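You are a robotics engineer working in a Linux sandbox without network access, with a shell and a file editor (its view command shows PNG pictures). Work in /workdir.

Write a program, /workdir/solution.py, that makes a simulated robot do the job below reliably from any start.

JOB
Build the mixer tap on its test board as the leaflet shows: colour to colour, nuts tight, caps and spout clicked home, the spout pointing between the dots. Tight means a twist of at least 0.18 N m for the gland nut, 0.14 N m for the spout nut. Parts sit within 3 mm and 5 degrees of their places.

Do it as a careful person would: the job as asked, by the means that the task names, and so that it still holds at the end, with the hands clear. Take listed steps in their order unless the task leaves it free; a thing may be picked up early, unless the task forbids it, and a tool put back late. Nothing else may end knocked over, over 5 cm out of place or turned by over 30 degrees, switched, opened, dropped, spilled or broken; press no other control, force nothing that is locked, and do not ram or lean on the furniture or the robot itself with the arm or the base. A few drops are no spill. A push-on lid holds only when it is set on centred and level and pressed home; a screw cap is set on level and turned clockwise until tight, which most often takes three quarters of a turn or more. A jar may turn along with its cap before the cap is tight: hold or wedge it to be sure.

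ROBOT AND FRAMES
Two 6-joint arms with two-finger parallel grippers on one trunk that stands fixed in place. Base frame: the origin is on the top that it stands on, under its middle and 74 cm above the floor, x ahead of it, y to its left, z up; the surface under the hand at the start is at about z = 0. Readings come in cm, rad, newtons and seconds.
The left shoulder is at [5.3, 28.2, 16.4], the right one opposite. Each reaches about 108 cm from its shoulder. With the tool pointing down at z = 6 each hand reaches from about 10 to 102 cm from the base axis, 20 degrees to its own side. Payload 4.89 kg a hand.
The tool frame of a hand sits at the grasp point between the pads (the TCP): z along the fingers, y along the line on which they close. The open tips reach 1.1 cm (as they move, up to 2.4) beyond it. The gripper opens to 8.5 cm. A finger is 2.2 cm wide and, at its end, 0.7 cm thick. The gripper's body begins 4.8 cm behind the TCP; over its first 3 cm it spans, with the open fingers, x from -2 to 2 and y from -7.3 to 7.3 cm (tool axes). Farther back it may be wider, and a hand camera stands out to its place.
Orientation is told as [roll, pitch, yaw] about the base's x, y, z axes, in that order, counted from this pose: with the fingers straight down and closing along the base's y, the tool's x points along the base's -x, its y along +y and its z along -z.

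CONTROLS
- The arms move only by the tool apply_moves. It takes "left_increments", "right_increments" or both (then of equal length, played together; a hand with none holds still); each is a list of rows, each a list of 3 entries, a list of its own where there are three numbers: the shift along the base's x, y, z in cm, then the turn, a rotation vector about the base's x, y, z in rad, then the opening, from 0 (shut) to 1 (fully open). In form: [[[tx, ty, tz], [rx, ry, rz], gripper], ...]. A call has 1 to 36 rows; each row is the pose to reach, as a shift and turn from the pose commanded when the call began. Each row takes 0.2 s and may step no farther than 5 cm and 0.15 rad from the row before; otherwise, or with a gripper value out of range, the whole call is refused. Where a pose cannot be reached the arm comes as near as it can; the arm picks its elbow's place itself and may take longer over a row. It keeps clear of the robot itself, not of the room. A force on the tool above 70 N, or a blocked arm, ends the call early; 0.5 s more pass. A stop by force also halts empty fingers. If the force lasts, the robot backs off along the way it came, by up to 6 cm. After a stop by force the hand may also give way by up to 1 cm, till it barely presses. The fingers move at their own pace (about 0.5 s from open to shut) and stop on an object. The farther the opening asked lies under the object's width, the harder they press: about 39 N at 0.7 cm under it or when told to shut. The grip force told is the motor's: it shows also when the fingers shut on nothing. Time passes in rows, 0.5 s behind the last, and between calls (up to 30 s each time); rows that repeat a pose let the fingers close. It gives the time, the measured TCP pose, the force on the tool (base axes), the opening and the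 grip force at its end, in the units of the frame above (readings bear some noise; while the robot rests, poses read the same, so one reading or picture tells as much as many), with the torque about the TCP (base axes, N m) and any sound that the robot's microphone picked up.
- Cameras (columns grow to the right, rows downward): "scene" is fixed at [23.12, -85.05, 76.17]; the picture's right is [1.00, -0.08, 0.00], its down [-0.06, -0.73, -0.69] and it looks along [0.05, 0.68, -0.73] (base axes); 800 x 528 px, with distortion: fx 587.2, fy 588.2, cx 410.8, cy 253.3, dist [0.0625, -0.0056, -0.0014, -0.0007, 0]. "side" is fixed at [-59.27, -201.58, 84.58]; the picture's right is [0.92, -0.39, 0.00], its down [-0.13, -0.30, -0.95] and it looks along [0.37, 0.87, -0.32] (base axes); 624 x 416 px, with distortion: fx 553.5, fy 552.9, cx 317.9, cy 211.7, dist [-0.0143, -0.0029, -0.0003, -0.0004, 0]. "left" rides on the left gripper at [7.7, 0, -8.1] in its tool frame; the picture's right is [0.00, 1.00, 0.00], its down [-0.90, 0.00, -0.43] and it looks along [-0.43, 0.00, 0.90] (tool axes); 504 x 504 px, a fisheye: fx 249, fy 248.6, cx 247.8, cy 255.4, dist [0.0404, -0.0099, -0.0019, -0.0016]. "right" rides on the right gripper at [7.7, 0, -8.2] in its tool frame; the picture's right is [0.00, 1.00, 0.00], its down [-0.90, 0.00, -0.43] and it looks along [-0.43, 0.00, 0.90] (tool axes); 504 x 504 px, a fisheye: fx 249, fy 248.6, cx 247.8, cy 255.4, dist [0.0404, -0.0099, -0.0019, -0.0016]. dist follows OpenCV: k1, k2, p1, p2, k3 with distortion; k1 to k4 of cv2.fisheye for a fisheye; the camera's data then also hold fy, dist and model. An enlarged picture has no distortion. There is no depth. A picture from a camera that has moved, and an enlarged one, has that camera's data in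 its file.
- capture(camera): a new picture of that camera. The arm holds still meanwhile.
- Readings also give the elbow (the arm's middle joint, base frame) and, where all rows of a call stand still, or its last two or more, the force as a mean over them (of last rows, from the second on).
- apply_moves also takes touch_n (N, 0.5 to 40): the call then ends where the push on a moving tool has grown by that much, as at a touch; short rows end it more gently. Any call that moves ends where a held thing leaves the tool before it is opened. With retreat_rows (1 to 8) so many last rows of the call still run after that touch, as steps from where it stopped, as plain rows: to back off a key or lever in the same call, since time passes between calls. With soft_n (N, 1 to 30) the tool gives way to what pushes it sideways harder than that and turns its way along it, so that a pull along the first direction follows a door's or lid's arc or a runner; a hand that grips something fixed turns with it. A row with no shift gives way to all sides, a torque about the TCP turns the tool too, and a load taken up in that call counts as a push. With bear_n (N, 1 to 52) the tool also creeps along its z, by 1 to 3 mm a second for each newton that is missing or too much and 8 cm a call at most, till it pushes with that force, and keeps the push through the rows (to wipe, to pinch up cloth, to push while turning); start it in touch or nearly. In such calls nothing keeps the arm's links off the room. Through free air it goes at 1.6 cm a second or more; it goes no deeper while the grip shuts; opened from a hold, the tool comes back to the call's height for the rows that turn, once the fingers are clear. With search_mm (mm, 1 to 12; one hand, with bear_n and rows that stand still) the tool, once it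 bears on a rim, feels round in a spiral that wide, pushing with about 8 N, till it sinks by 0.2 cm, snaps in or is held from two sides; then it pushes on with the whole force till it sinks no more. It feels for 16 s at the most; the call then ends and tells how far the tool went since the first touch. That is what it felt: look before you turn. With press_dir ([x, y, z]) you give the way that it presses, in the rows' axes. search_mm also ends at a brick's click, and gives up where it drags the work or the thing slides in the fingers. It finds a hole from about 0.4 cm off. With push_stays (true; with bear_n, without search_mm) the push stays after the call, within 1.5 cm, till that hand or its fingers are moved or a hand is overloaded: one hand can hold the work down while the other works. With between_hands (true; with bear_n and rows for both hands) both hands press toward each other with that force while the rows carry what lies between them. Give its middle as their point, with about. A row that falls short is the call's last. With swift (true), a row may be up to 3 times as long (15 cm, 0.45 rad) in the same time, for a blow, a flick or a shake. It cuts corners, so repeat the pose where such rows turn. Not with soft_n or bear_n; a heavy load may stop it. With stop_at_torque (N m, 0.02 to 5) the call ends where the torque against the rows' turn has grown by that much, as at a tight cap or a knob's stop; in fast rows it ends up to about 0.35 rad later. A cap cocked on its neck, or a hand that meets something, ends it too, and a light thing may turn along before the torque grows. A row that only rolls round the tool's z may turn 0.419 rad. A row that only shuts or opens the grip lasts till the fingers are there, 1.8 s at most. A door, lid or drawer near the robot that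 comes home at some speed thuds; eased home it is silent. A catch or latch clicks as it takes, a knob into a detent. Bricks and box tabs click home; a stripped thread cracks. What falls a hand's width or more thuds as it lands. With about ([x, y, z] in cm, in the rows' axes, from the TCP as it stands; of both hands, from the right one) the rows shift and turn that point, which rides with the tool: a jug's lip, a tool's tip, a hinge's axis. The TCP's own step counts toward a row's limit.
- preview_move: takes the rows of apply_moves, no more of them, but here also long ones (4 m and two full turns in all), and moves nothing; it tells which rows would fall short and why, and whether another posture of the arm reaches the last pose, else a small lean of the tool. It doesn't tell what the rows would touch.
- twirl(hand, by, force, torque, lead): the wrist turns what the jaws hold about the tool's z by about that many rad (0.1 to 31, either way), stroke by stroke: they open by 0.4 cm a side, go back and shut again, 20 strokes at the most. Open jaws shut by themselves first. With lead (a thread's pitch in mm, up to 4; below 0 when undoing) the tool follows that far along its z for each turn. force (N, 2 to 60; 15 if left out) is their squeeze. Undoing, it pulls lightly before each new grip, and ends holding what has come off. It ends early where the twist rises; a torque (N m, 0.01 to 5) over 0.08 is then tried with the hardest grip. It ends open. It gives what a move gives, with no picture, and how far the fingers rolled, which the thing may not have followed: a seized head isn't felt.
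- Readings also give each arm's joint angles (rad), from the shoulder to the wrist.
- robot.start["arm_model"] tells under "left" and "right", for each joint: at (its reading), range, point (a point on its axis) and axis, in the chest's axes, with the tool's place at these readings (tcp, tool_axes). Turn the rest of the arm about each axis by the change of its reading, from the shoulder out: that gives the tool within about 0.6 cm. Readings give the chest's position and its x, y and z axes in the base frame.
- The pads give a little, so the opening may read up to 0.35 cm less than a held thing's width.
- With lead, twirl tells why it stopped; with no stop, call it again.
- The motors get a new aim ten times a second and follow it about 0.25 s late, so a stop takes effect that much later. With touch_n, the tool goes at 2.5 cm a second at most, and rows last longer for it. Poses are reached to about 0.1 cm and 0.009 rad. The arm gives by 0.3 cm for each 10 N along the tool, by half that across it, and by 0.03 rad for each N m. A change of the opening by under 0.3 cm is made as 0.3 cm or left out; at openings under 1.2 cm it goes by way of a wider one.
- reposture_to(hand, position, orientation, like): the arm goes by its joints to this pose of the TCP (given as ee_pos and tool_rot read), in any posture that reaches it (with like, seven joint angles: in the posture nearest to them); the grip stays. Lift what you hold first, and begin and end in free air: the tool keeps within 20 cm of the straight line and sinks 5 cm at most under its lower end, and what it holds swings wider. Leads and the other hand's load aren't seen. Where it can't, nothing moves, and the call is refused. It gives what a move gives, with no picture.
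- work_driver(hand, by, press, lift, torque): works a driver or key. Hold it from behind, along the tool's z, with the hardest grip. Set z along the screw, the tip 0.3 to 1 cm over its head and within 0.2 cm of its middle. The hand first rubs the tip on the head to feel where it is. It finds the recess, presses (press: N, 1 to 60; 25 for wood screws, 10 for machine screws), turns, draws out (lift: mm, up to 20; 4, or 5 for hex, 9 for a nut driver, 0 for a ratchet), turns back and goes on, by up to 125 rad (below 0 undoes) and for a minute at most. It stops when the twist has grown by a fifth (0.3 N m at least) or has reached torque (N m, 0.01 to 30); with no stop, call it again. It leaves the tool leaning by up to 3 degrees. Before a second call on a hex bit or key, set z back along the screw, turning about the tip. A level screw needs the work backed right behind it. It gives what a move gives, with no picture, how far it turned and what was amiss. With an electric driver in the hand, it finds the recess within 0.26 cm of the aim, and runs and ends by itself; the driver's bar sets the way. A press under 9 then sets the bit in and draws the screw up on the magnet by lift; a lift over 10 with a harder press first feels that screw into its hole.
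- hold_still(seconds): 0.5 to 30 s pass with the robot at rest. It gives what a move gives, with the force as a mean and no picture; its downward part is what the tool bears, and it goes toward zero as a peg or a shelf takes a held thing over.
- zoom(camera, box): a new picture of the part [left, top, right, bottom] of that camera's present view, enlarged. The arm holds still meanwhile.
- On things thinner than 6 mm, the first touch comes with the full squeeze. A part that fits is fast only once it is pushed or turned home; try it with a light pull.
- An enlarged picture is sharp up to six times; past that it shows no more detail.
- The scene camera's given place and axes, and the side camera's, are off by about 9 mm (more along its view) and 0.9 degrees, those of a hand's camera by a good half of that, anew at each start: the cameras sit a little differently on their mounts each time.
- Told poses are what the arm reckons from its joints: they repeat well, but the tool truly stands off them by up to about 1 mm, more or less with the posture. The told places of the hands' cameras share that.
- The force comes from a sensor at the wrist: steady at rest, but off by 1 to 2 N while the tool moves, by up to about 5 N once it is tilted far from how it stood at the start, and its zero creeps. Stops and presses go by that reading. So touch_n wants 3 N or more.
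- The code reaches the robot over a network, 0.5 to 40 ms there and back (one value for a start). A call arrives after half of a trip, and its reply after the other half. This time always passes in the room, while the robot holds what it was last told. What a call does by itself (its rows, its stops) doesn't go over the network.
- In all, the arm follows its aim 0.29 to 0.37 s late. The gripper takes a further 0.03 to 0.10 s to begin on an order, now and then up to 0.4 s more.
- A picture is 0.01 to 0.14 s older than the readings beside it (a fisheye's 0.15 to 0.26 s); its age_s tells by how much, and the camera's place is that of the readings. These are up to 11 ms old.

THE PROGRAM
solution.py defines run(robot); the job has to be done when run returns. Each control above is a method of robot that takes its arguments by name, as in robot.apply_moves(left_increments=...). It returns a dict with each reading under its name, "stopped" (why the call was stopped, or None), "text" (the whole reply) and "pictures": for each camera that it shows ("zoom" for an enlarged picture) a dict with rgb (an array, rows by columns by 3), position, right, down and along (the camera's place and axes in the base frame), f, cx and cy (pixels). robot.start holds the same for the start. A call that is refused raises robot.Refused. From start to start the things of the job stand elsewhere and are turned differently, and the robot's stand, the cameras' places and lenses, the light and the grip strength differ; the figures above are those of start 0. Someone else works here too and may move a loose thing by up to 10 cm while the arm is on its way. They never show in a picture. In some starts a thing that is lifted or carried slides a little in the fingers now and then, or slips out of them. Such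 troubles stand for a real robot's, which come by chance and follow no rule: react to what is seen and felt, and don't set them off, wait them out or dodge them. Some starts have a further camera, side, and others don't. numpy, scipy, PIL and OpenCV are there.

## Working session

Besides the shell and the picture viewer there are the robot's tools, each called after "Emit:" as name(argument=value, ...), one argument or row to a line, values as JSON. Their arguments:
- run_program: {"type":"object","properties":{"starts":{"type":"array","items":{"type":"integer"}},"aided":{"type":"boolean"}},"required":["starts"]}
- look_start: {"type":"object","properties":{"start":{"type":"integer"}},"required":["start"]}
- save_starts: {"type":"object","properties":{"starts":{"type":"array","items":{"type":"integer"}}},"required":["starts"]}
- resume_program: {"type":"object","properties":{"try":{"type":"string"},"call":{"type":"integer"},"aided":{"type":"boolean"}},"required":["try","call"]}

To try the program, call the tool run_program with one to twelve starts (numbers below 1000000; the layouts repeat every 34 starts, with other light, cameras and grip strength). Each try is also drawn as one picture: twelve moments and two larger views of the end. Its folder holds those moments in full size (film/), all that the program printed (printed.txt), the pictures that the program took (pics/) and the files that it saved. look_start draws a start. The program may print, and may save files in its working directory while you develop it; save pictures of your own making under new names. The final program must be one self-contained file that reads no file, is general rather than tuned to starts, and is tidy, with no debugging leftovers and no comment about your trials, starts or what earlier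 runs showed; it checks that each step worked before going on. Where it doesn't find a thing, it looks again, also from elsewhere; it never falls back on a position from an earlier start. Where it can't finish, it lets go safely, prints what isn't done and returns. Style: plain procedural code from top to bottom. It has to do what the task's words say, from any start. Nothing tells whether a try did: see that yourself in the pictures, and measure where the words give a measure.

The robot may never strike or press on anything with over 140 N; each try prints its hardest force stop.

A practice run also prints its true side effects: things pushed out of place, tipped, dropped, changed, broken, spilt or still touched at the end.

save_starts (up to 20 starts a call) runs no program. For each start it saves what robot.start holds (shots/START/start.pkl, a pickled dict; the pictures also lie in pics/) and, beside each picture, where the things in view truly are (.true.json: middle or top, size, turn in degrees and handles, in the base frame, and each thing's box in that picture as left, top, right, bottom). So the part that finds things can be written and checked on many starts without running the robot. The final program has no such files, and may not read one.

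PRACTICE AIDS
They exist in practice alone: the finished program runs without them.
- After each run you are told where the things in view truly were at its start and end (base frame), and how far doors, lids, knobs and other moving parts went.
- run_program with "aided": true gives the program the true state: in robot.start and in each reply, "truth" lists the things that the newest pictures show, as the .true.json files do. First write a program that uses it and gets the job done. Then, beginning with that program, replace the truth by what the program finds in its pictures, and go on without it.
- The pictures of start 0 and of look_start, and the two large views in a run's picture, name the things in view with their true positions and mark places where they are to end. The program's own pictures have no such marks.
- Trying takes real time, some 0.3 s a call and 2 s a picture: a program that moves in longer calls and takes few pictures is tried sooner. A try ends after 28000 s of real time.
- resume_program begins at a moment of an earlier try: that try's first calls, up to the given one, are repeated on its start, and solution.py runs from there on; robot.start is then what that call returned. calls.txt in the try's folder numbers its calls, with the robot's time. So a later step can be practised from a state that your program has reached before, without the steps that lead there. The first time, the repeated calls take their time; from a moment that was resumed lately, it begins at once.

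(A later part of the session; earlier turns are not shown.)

```bash
cd /workdir && sed -n 1,520p solution.py
```

```text
"""Builds the mixer tap on its test board, following the leaflet.

Lengths are in cm, angles in rad. A pose is a pair (position, 3x3 axes). A part's own frame has its
origin in the middle of its foot and z up its axis.
"""
import re
from collections import namedtuple
from itertools import islice, product

import cv2
import numpy as np
from scipy.optimize import least_squares
from scipy.spatial.distance import cdist
from scipy.spatial.transform import Rotation

S = {}  # what is known during a run: robot, readings, commanded poses, pictures and found things

PI = np.pi
EYE = np.eye(3)
X, Y, Z = EYE
DOWN = np.diag([-1.0, 1.0, -1.0])
HALF_TURN = np.zeros(3), np.diag([-1.0, -1.0, 1.0])
SIDE = {"left": 1, "right": -1}
OTHER = {"left": "right", "right": "left"}


# ---------------------------------------------------------------- geometry

def turn(vector):
    return Rotation.from_rotvec(vector).as_matrix()


def rotvec(axes):
    return Rotation.from_matrix(axes).as_rotvec()


def wrap(angle):
    return (angle + PI) % (2 * PI) - PI


def length(vector):
    return np.linalg.norm(vector, axis=-1)


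def unit(vector):
    return vector / (length(vector)[..., None] + 1e-12)


def heading(vector):
    return np.arctan2(vector[1], vector[0])


def circle(radius, height):
    return turn(np.arange(24)[:, None] * PI / 12 * Z) @ [radius, 0, height]


def chain(outer, inner):
    return outer[0] + outer[1] @ inner[0], outer[1] @ inner[1]


def inverse(pose):
    return -pose[1].T @ pose[0], pose[1].T


def shifted(pose, shift):
    return pose[0] + shift, pose[1]


def blend(start, goal, share):
    return start[0] + share * (goal[0] - start[0]), turn(share * rotvec(goal[1] @ start[1].T)) @ start[1]


def tilt(pose):
    return np.arccos(np.clip(pose[1][2, 2], -1, 1))


# ---------------------------------------------------------------- shapes of the parts

def turned(profile, at=(0, 0, 0), axes=EYE, creases=True):
    """A solid of revolution from its (radius, height) profile, listed anticlockwise."""
    profile = np.array(profile, float)
    cells = np.round(profile * 50).astype(np.int32) + [0, 2]
    inside = np.zeros(cells.max(0)[::-1] + 3, np.uint8)
    inside = cv2.erode(cv2.fillPoly(inside, [cells], 1), np.ones((3, 3)))
    return {"profile": profile, "pose": (np.array(at, float), axes), "inside": inside > 0, "creases": creases}


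def rod(start, end, radius, creases=True):
    along = np.subtract(end, start)
    axes = Rotation.align_vectors([unit(along)], [Z])[0].as_matrix()
    return turned([(0, 0), (radius, 0), (radius, length(along)), (0, length(along))], start, axes, creases)


def frame(corners):
    """The straight edges that join these corners."""
    return [rod(a, b, 0.04, False) for a, b in zip(corners, corners[1:] + corners[:1])]


SPAN = 7.5  # from the middle of the tap to either union
BOARD_TOP = 1.8
STAND_FLOOR = 0.3  # where the foot of the spout rests in its stand
STAND_PLAY = 0.026  # by how much the spout's weight tips it there
DOTS = [(-4.5, 0, BOARD_TOP), (-4.5, -2 * SPAN, BOARD_TOP)]  # the board's origin lies under its left union
UNION = [(0, 0), (1.25, 0), (1.25, 3.1), (1.15, 3.23), (0.7, 3.23), (0.7, 4.4), (0.6, 4.6), (0.48, 4.6), (0, 4.6)]
END_COLUMN = [(1.3, 0), (1.9, 0), (1.9, 5.3), (1.54, 5.3), (1.54, 5.9), (1.46, 6.18), (1.22, 6.18), (1.16, 6.05),
              (1.16, 3.0), (0, 3.0), (0, 2.8), (1.3, 2.2)]
MID_COLUMN = [(0, 2.9), (1.9, 2.9), (1.9, 5.3), (1.6, 5.3), (1.6, 5.9), (1.52, 6.18), (1.33, 6.18), (1.27, 6.05),
              (1.27, 3.6), (0, 3.6)]
NECK = [(5.5 - 5.5 * np.cos(angle), 0, 13.5 + 5.5 * np.sin(angle)) for angle in np.linspace(0, PI, 13)]
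SHAPES = {
    "board": [turned(UNION, (0, y, BOARD_TOP)) for y in (0, -2 * SPAN)]
             + [turned([(0, 0), (0.9, 0)], dot) for dot in DOTS],
    "board's trim": [rod((x, y, 0), (x, y, BOARD_TOP), 0.7) for x in (-6, 5) for y in (5, -20)]
                    + [rod((-0.5, y, 0), (-0.5, y, 0.6), 1.7) for y in (6.1, -21.1)],
    "leaflet": frame([(0, 21, 0.3), (0, -21, 0.3), (14, -21, 26.6), (14, 21, 26.6)]),
    "union": [turned(UNION)],
    "end column": [turned(END_COLUMN)],
    "middle column": [turned(MID_COLUMN)],
    "stem": [turned([(0, 6.3), (0.4, 6.3), (0.4, 6.88), (0.32, 7.0), (0, 7.0)])],
    "wall rose": [turned([(1.55, 0), (2.8, 0), (2.8, 0.9), (1.8, 1.5), (1.3, 1.5), (1.3, 0.2)])],
    "union seal": [turned([(0.82, 0), (1.2, 0.03), (1.2, 0.75), (0.82, 0.8), (0.75, 0.68), (0.75, 0.12)])],
    "mixer body": [turned(END_COLUMN, (SPAN, 0, 0)), turned(MID_COLUMN), turned(END_COLUMN, (-SPAN, 0, 0)),
                   rod((1.5, 0, 4.15), (6, 0, 4.15), 1.05, False), rod((-6, 0, 4.15), (-1.5, 0, 4.15), 1.05, False)],
    "cartridge": [turned([(0, 0), (1.1, 0.1), (1.1, 2.95), (0.7, 3.0), (0.7, 4.35), (0.4, 4.4), (0.4, 6.88),
                          (0.32, 7.0), (0, 7.0)])],
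    "gland nut": [turned([(1.55, 0), (1.87, 0), (1.87, 1.4), (0.85, 1.4), (0.78, 1.27), (0.78, 0.85),
                          (1.55, 0.85)])],
    "spout bush": [turned([(0.95, 0), (1.18, 0.1), (1.18, 3.15), (1.01, 3.2), (0.95, 3.05)])],
    "spout ring": [turned([(1.31, 0), (1.57, 0.05), (1.57, 0.73), (1.31, 0.8), (1.25, 0.68), (1.25, 0.12)])],
    "spout nut": [turned([(1.65, 0), (1.97, 0), (1.97, 2.0), (1.03, 2.0), (0.97, 1.86), (0.97, 1.5),
                          (1.65, 1.5)])],
    "valve cover": [turned([(2.0, 0), (2.3, 0), (2.3, 1.0), (1.3, 2.0), (0.77, 2.0), (0.77, 1.0), (2.0, 1.0)])],
    "cross lever": [turned([(0.47, 0.1), (1.1, 0.05), (1.1, 1.74), (0.55, 1.8), (0.47, 1.65)]),
                    rod((0.9, 0, 1.0), (3.4, 0, 1.0), 0.38), rod((-3.4, 0, 1.0), (-0.9, 0, 1.0), 0.38)],
    "index cap": [turned([(0.45, 0), (0.95, 0), (0.95, 0.88), (0.75, 1.1), (0, 1.1), (0, 0.6), (0.45, 0.6)])],
    "spout": [turned([(0, 0), (0.87, 0), (0.87, 2.95), (1.31, 2.95), (1.31, 3.62), (1.1, 3.77), (0, 3.77)]),
              rod((0, 0, 3.3), (0, 0, 4.5), 0.9), rod((0, 0, 4.5), NECK[0], 0.9, False),
              rod((11, 0, 12.5), NECK[-1], 0.9, False), rod((11, 0, 10.9), (11, 0, 12.5), 1.05)]
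             + [rod(a, b, 0.9, False) for a, b in zip(NECK, NECK[1:])],
    "stand": [turned([(0, 0), (2.6, 0), (2.6, 3.3), (0, 3.3)])],
}
LONG = {"mixer body": 9.4, "cross lever": 3.4, "spout": 12.0}  # how far the parts that aren't round reach out
SOFT = ("union seal", "spout ring")
EITHER_WAY_UP = SOFT + ("spout bush",)


def height_of(shape, up=Z):
    """How far the shape reaches along this direction of its own frame."""
    heights = []
    for piece in shape:
        origin, axes = piece["pose"]
        along = axes[:, 2] @ up
        heights.append(origin @ up + (piece["profile"] @ [abs(1 - along ** 2) ** 0.5, along]).max())
    return max(heights)


def middle_of(shape):
    return np.array([height_of(shape, axis) - height_of(shape, -axis) for axis in EYE]) / 2


def radius_of(kind):
    return LONG.get(kind, SHAPES[kind][0]["profile"][:, 0].max())


def resting(shape, axes, place):
    """The pose in which the shape, turned to these axes, rests with its middle over a point of a level surface."""
    return place - axes @ middle_of(shape) * [1, 1, 0] + height_of(shape, -axes[2]) * Z, axes


def place_of(thing):
    """The point under the thing's middle, at the height of its lowest point."""
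    origin, axes = thing["pose"]
    return origin - resting(thing["shape"], axes, np.zeros(3))[0]


def focus_of(thing):
    """The middle and the half width of a close picture of the thing."""
    height = height_of(thing["shape"])
    return thing["pose"][0] + 0.65 * height * thing["pose"][1][:, 2], max(radius_of(thing["kind"]), 0.35 * height) + 1.5


# ---------------------------------------------------------------- measuring in pictures

def camera(picture):
    return chain(picture["told"], S["fix"][picture["hand"]])


def project(picture, points):
    eye, axes = camera(picture)
    seen = (points - eye) @ axes
    return seen[..., :2] / np.maximum(seen[..., 2:], 1e-3) * picture["f"] + picture["centre"]


def sample(image, pixels):
    """The image's values at an array (m, n, 2) of pixel positions; zero outside it."""
    return cv2.remap(image, np.clip(pixels, -9, 9999).astype(np.float32), None, cv2.INTER_LINEAR)


def edge_field(image, blur):
    """Per pixel, the colour gradient squared: its two double-angle components and its size."""
    smooth = cv2.GaussianBlur(image.astype(np.float32), (0, 0), blur)
    gx, gy = (cv2.Sobel(smooth, -1, i, 1 - i, scale=blur / 8) for i in (1, 0))
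    xx, yy, xy = (gx * gx).sum(2), (gy * gy).sum(2), (gx * gy).sum(2)
    return np.dstack([xx - yy, 2 * xy, xx + yy])


def edges_of(picture, blur):
    blur = round(2 * max(blur, 1.0)) / 2
    if blur not in picture["edges"]:
        picture["edges"][blur] = edge_field(picture["rgb"], blur)
    return picture["edges"][blur]


def tip_reach(gap):
    """How far the finger tips stand beyond the TCP at this gap."""
    return 2.42 - 5.715 + np.sqrt(5.715 ** 2 - (gap / 2 - 0.64) ** 2)


def in_sight(picture, points):
    """Which points lie inside the picture and are not behind the gripper."""
    pixels = project(picture, points)
    free = ((pixels > 3) & (pixels < len(picture["rgb"]) - 4)).all(-1)
    eye = S["mount"][picture["hand"]][0]
    rays = (points - picture["tool"][0]) @ picture["tool"][1] - eye
    for face in (1.2, 0.0, -1.2):
        share = (face - eye[0]) / np.minimum(rays[..., 0], -1e-6)
        wide, deep = abs(eye[1] + share * rays[..., 1]), eye[2] + share * rays[..., 2]
        back = tip_reach(picture["gap"]) + 0.1 - deep
        thick = 1.7 + 1.5 * np.maximum(back - 3.5, 0)
        finger = (back > 0) & (wide > picture["gap"] / 2 - 0.08) & (wide < picture["gap"] / 2 + thick)
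        free &= ~((share < 1) & (finger | (deep < -3)))
    return free


def outline(shape, pose, picture, spacing=0.12):
    """Points and directions of the shape's edges that this picture can show."""
    eye = chain(inverse(pose), camera(picture))[0]
    points, tangents = [], []
    for piece in shape:
        origin, axes = piece["pose"]
        view = (eye - origin) @ axes
        for (r, z), (r2, z2) in zip(piece["profile"], np.roll(piece["profile"], -1, 0)):
            if r > 0 and piece["creases"]:
                angle = np.linspace(0, 2 * PI, int(2 * PI * r / spacing) + 4, endpoint=False)
                spoke = np.c_[np.cos(angle), np.sin(angle), 0 * angle]
                points.append((r * spoke + z * Z) @ axes.T + origin)
                tangents.append(np.cross(Z, spoke) @ axes.T)
            if z2 - z > 0.3 and r > 0:
                grazing = (r + (r2 - r) * (view[2] - z) / (z2 - z)) / (length(view[:2]) + 1e-9)
                for sign in (-1, 1) if abs(grazing) < 1 else ():
                    spoke = turn(Z * (heading(view) + sign * np.arccos(grazing)))[:, 0]
                    line = np.linspace(r * spoke + z * Z, r2 * spoke + z2 * Z, int((z2 - z) / spacing) + 3)
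                    points.append(line[1:-1] @ axes.T + origin)
                    tangents.append(unit(line[2:] - line[:-2]) @ axes.T)
    points, tangents = np.vstack(points), np.vstack(tangents)
    steps = np.cumsum(np.linspace(0.06, 0.25, 44))
    rays = points[:, None] + unit(eye - points)[:, None] * steps[:, None]
    visible = in_sight(picture, points @ pose[1].T + pose[0])
    for piece in shape:
        local = (rays[visible] - piece["pose"][0]) @ piece["pose"][1]
        rows, columns = piece["inside"].shape
        row = np.clip(local[..., 2] * 50 + 2.5, 0, rows - 1).astype(int)
        column = np.minimum(np.hypot(local[..., 0], local[..., 1]) * 50 + 0.5, columns - 1).astype(int)
        visible[visible] = ~piece["inside"][row, column].any(1)
    return points[visible], tangents[visible]


def drawn(picture, pose, points, tangents):
    """Where an outline falls in the picture, and its normals there."""
    pixels = project(picture, points @ pose[1].T + pose[0])
    along = unit(project(picture, (points + 0.01 * tangents) @ pose[1].T + pose[0]) - pixels)
    return pixels, along[:, ::-1] * [1, -1]


def across(field, normals):
    """The part of the sampled edge field that lies across the outline, less the part along it."""
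    nx, ny = normals.T
    return field[..., 0] * (nx * nx - ny * ny) + field[..., 1] * 2 * nx * ny


def slide_match(shape, pose, picture, reach, plane=(X, Y)):
    """Slides the shape in a plane to where its outline fits best. Gives that pose and the fit, 0 to 1."""
    scale = picture["f"] / length(pose[0] - camera(picture)[0])
    while True:
        step = max(reach / 14, 1 / scale)
        points, tangents = outline(shape, pose, picture)
        if len(points) < 20:
            return pose, 0.0
        normals = drawn(picture, pose, points, tangents)[1]
        grid = np.arange(-np.ceil(reach / step), np.ceil(reach / step) + 1) * step
        shifts = (grid[:, None, None] * plane[0] + grid[:, None] * plane[1]).reshape(-1, 3)
        pixels = project(picture, points @ pose[1].T + pose[0] + shifts[:, None])
        field = sample(edges_of(picture, 0.45 * step * scale), pixels)
        fits = (across(field, normals) / (field[..., 2] + 12)).mean(1)
        pose = shifted(pose, shifts[fits.argmax()])
        if step * scale < 1.6:
            return pose, float(fits.max())
        reach = 2.5 * step


def best_match(shape, guesses, picture, reach, plane=(X, Y)):
    return max((slide_match(shape, guess, picture, reach, plane) for guess in guesses), key=lambda match: match[1])


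def spin_match(shape, pose, picture):
    """Turns the shape about the upright through its origin to where its outline fits best."""
    yaws = np.arange(-PI / 12, PI / 12, 0.015)
    trials = []
    for sector in np.arange(12) * PI / 6:
        points, tangents = outline(shape, (pose[0], turn(sector * Z) @ pose[1]), picture, 0.25)
        for axes in turn((sector + yaws)[:, None] * Z) @ pose[1] if len(points) else ():
            pixels, normals = drawn(picture, (pose[0], axes), points, tangents)
            field = sample(edges_of(picture, 1.5), pixels[None])
            trials.append(((across(field, normals) / (field[..., 2] + 12) - 0.15).sum(), axes))
    return pose[0], max(trials, key=lambda trial: trial[0], default=pose)[1]


def nearest_edges(field, pixels, normals, window):
    """For each outline pixel, the offset along its normal to the edge beside it, and that edge's weight."""
    offsets = np.arange(-window - 0.5, window + 0.6, 0.5)
    strip = sample(field, pixels + offsets[:, None, None] * normals)
    strength = cv2.GaussianBlur(np.sqrt(np.maximum(across(strip, normals), 0)), (1, 5), 0)
    low, mid, high = strength[:-2], strength[1:-1], strength[2:]
    peaks = mid * ((mid >= low) & (mid > high))
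    best = (peaks / (1 + (offsets[1:-1, None] / window * 1.5) ** 2)).argmax(0), np.arange(len(pixels))
    fraction = (high - low)[best] / np.maximum(2 * (2 * mid - low - high)[best], 1e-6)
    return offsets[1:-1][best[0]] + 0.5 * np.clip(fraction, -1, 1), peaks[best] ** 2 / (peaks[best] ** 2 + 30)


def refine(shape, pose, pictures, shifts=(X, Y), turns=(), windows=(5, 3, 2)):
    """Fits the shape's outline to the pictures' edges, free along and about the given directions."""
    freedoms = np.array([np.r_[v, 0, 0, 0] for v in shifts] + [np.r_[0, 0, 0, v] for v in turns])
    fields = [edges_of(picture, 1.0) for picture in pictures]
    for window in windows:
        outlines = [outline(shape, pose, picture, 0.08) for picture in pictures]
        if min(len(points) for points, _ in outlines) < 20:
            return pose, 0.0
        for _ in range(4):
            slopes, errors, weights = [], [], []
            for picture, field, (points, tangents) in zip(pictures, fields, outlines):
                pixels, normals = drawn(picture, pose, points, tangents)
                error, weight = nearest_edges(field, pixels, normals, window)
                arms = points @ pose[1].T
                moves = freedoms[:, None, :3] + np.cross(freedoms[:, None, 3:], arms)
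                slopes.append(((project(picture, pose[0] + arms + 1e-4 * moves) - pixels) * normals).sum(2).T * 1e4)
                errors.append(error)
                weights.append(weight / (1 + (2 * error / window) ** 2))
            slope, error, weight = np.vstack(slopes), np.concatenate(errors), np.concatenate(weights)
            normal = (slope.T * weight) @ slope + 100 * np.eye(len(freedoms))
            change = np.linalg.solve(normal, slope.T @ (weight * error)) @ freedoms
            pose = pose[0] + change[:3], turn(change[3:]) @ pose[1]
    return pose, float(min(weight.mean() for weight in weights))


# ---------------------------------------------------------------- arms, obstacles and paths

UPPER_ARM, FOREARM, WRIST_AHEAD, WRIST_INWARD, TOOL_LENGTH = 42.5, 39.2, 10.0, 13.4, 24.2


def shoulder(hand):
    return np.array([6.0, 42.0 * SIDE[hand], 16.4])


def polar(hand, pose):
    """A tool pose as (wrist radius, azimuth of the arm, wrist height, pitch, roll, yaw) in the arm's plane."""
    wrist = pose[0] - TOOL_LENGTH * pose[1][:, 2] - shoulder(hand)
    radius = max(length(wrist[:2]), WRIST_INWARD)
    azimuth = wrap(heading(wrist) + SIDE[hand] * np.arcsin(WRIST_INWARD / radius))
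    angles = Rotation.from_matrix(turn(-azimuth * Z) @ pose[1] @ DOWN).as_euler("YXZ")
    return np.r_[radius, azimuth, wrist[2], angles]


def arm_points(hand, path):
    """For rows of polar coordinates: elbow, forearm end, wrist, TCP, tool axes, inward direction, reachability."""
    radius, azimuth, height, pitch, _, yaw = path.T[:, :, None]
    ahead = np.cos(azimuth) * X + np.sin(azimuth) * Y
    inward = SIDE[hand] * np.cross(ahead, Z)
    out = np.sqrt(radius ** 2 - WRIST_INWARD ** 2)
    wrist = shoulder(hand) + out * ahead + WRIST_INWARD * inward + height * Z
    out, height = out - WRIST_AHEAD * np.cos(pitch), height + WRIST_AHEAD * np.sin(pitch)
    stretch = (out ** 2 + height ** 2 - UPPER_ARM ** 2 - FOREARM ** 2) / (2 * UPPER_ARM * FOREARM)
    bend = np.arccos(np.clip(stretch, -1, 1))
    lift = np.arctan2(out, height) - np.arctan2(FOREARM * np.sin(bend), UPPER_ARM + FOREARM * np.cos(bend))
    elbow = shoulder(hand) + UPPER_ARM * (np.sin(lift) * ahead + np.cos(lift) * Z)
    axes = turn(azimuth * Z) @ Rotation.from_euler("YXZ", path[:, 3:]).as_matrix() @ DOWN
    within = (bend > 0.3) & (bend < 2.82) & (abs(azimuth) < 2.93) & (abs(yaw) < 3.02) & (radius > 21.3)
    end = shoulder(hand) + out * ahead + height * Z
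    return elbow, end, wrist, wrist + TOOL_LENGTH * axes[:, :, 2], axes, inward, within


def gripper_balls(gap):
    """Balls (x, y, z, radius) that cover fingers, gripper, camera and wrist, in the tool frame."""
    side, tip = gap / 2, tip_reach(gap)
    half = [(x, side + 0.35, tip - 0.38, 0.38) for x in (-0.75, 0, 0.75)]
    half += [(x, side + 0.68, tip - back, 0.68) for x in (-0.5, 0.5) for back in (1.2, 2.2, 3.2)]
    half += [(0, side + 1.9, tip - 4.9, 1.5), (0, 3.7 + 0.58 * side, -4.6 - 0.45 * side, 1.7),
             (0, 4.7 + 0.2 * side, -6.3 - 0.56 * side, 1.9), (7.9, 1.0, -9.7, 2.5)]
    middle = [(0, 0, -7.5, 2.7), (-3.8, 0, -9.7, 2.6)] + [(0, 0, z, 4.4) for z in (-11, -15, -19, -23, -26.5)]
    return np.vstack([half, np.array(half) * [1, -1, 1, 1], middle])


def arm_balls(hand, path, gap):
    """Balls that cover the upper arm, the forearm and the hand with its load, for each row of the path."""
    elbow, end, wrist, tcp, axes, inward, _ = arm_points(hand, path)
    root = shoulder(hand) + 0 * elbow

    def link(start, stop, radius, count):
        centres = np.linspace(start, stop, count, axis=1)
        return np.dstack([centres, np.full(centres.shape[:2], radius)])

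    rim = [4.2 * (np.cos(angle) * Z + np.sin(angle) * np.cross(Z, inward)) for angle in np.arange(5) * PI / 5]
    upper = np.hstack([link(root + 7 * inward, root + 14 * inward, 7.2, 3),
                       *(link(root + 18 * inward - spoke, root + 18 * inward + spoke, 3.1, 2) for spoke in rim),
                       link(root + 13.8 * inward, elbow + 13.8 * inward, 5.6, 10),
                       link(elbow + inward, elbow + 15 * inward, 7.0, 3)])
    fore = np.hstack([link(elbow + 0.7 * inward, end + 0.7 * inward, np.linspace(5.6, 7.3, 10), 10),
                      link(end - 1.5 * inward, end + WRIST_INWARD * inward, 5.2, 4),
                      link(1.2 * (end + WRIST_INWARD * inward) - 0.2 * wrist, wrist, 4.7, 3)])
    local = np.vstack([gripper_balls(gap), S["load"][hand]])
    tool = np.dstack([tcp[:, None] + local[:, :3] @ axes.transpose(0, 2, 1), np.tile(local[:, 3], (len(path), 1))])
    return upper, fore, tool


def solid(centre, half=(0, 0, 0), axes=EYE, rim=0.0, ball=0.0):
    """An obstacle: a box, grown by rim about its z axis (a cylinder) and by ball all round."""
    return np.r_[centre, half, rim, ball, np.ravel(axes)]


def solids_of(shape, pose):
    """Two cylinders for each piece of the shape: its widest part and what stands on that."""
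    solids = []
    for piece in shape:
        radii, heights = piece["profile"].T
        waist = heights[radii > 0.7 * radii.max()].max()
        origin, axes = chain(pose, piece["pose"])
        for low, high in ((heights.min(), waist), (waist, heights.max())):
            if high > low:
                radius = radii[heights > low].max()
                solids.append(solid(origin + axes[:, 2] * (low + high) / 2, (0, 0, (high - low) / 2), axes, radius))
    return solids


def balls_of(cylinders):
    """Balls that fill the cylinders: a row for a slim one, a ring for a flat one."""
    balls = []
    for cylinder in cylinders:
        half, rim = cylinder[5:7]
        places = ([turn(k * PI / 4 * Z)[:, 0] * (rim - half) for k in range(8)] if half < 0.9 * rim
                  else np.linspace((rim - half) * Z, (half - rim) * Z, int(half / rim) + 2))
        balls += [np.r_[cylinder[:3] + cylinder[8:].reshape(3, 3) @ place, min(half, rim)] for place in places]
    return np.array(balls)


def gaps(balls, solids):
    """The free distance from each ball to the nearest solid."""
    solids = np.array(solids)
    flat = balls.reshape(-1, 4)
    bound = length(solids[:, 3:6]) + solids[:, 6] + solids[:, 7]
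    i, j = np.nonzero(cdist(flat[:, :3], solids[:, :3]) - flat[:, 3:] - bound < 4)
    beyond = np.maximum(abs(np.einsum("nk,nkl->nl", flat[i, :3] - solids[j, :3], solids[j, 8:].reshape(-1, 3, 3)))
                        - solids[j, 3:6], 0)
    apart = np.hypot(np.maximum(length(beyond[:, :2]) - solids[j, 6], 0), beyond[:, 2]) - solids[j, 7] - flat[i, 3]
    nearest = np.full(len(flat), 4.0)
    np.minimum.at(nearest, i, apart)
    return nearest.reshape(balls.shape[:-1])


def obstacles(hand, but=(), parking=None):
    """Everything this hand has to keep clear of, but for the given things; the other hand where it is, or parked."""
    other = OTHER[hand]
    solids = [solid(shoulder(h) * [1, 1, 0] + z * Z, (0, 0, z), rim=rim, ball=ball)
              for h in SIDE for z, rim, ball in ((1.9, 5.3, 4.6), (10.0, 2.5, 5.3))]
    solids += [solid((0, 0, 4), (0, 0, 4), rim=5.5), solid((-2, 0, 10), (8, 0, 0), ball=3.5),
               solid((-7, 0, 42), (0, 0, 33), turn(-0.25 * Y), ball=3.5)]
    balls = np.hstack(arm_balls(other, polar(other, parking or S["aim"][other])[None], S["gap"][other]))[0]
    solids += [solid(ball[:3], ball=ball[3] + (2.3 if ball[2] > 28 else 0.3)) for ball in balls]
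    for thing in S["things"] + S["missed"]:
        if not any(thing is spared for spared in but) and thing is not S["held"][hand]:
            solids += solids_of(thing["shape"], thing["pose"])
    return solids + S["fixtures"]


def without_base(hand, solids):
    solids = np.array(solids)
    return solids[length(solids[:, :2] - shoulder(hand)[:2]) > 1]


def clearance(hand, path, gap, solids):
    """The least free distance around the arm for each row of the path; below zero where it can't be taken."""
    upper, fore, tool = arm_balls(hand, path, gap)
    moving = np.hstack([fore, tool])
    free = np.minimum(gaps(moving, solids).min(1), gaps(upper, without_base(hand, solids)).min(1))
    own = np.array([(cdist(a[:, :3], b[:, :3]) - a[:, 3:] - b[:, 3]).min() for a, b in zip(tool, upper)])
    moving = moving[:, :moving.shape[1] - len(S["load"][hand])]
    table = np.where(moving[..., 3] > 1, moving[..., 2] - moving[..., 3], 4).min(1)
    return np.where(arm_points(hand, path)[-1][:, 0], np.min([free, own - 1.0, table], 0), -9.0)


def pose_clearance(hand, poses, gap, solids):
    return clearance(hand, np.array([polar(hand, pose) for pose in poses]), gap, solids)


def through(waypoints, step):
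    """Rows of polar coordinates through the waypoints, about step cm apart at the hand; half that on the way down."""
    rows = []
    for start, stop in zip(waypoints, waypoints[1:]):
        change = abs(stop - start)
        way = length(change[:3] * [1.45, max(start[0], stop[0]) * 1.3, 1 + (stop[2] < start[2])])
        way += TOOL_LENGTH * length(change[3:5])
        spin = abs(stop[1] + stop[5] - start[1] - start[5])
        spin += length(change[3:5]) + change[1] * length(stop[3:5] + start[3:5])
        count = int(np.ceil(max(way, 32 * spin) / step - 1e-4))
        rows += list(np.linspace(start, stop, count + 1)[1:])
    return np.array(rows or waypoints[-1:])


def can_swing(hand, start, goal, solids):
    """Whether the shoulder's housing, which sticks out sideways, has room to swing from one pose to the other.
    It wants more room on the way from the front than on the way back, so that it can always return."""
    path = np.linspace(polar(hand, start), polar(hand, goal), 100)
```

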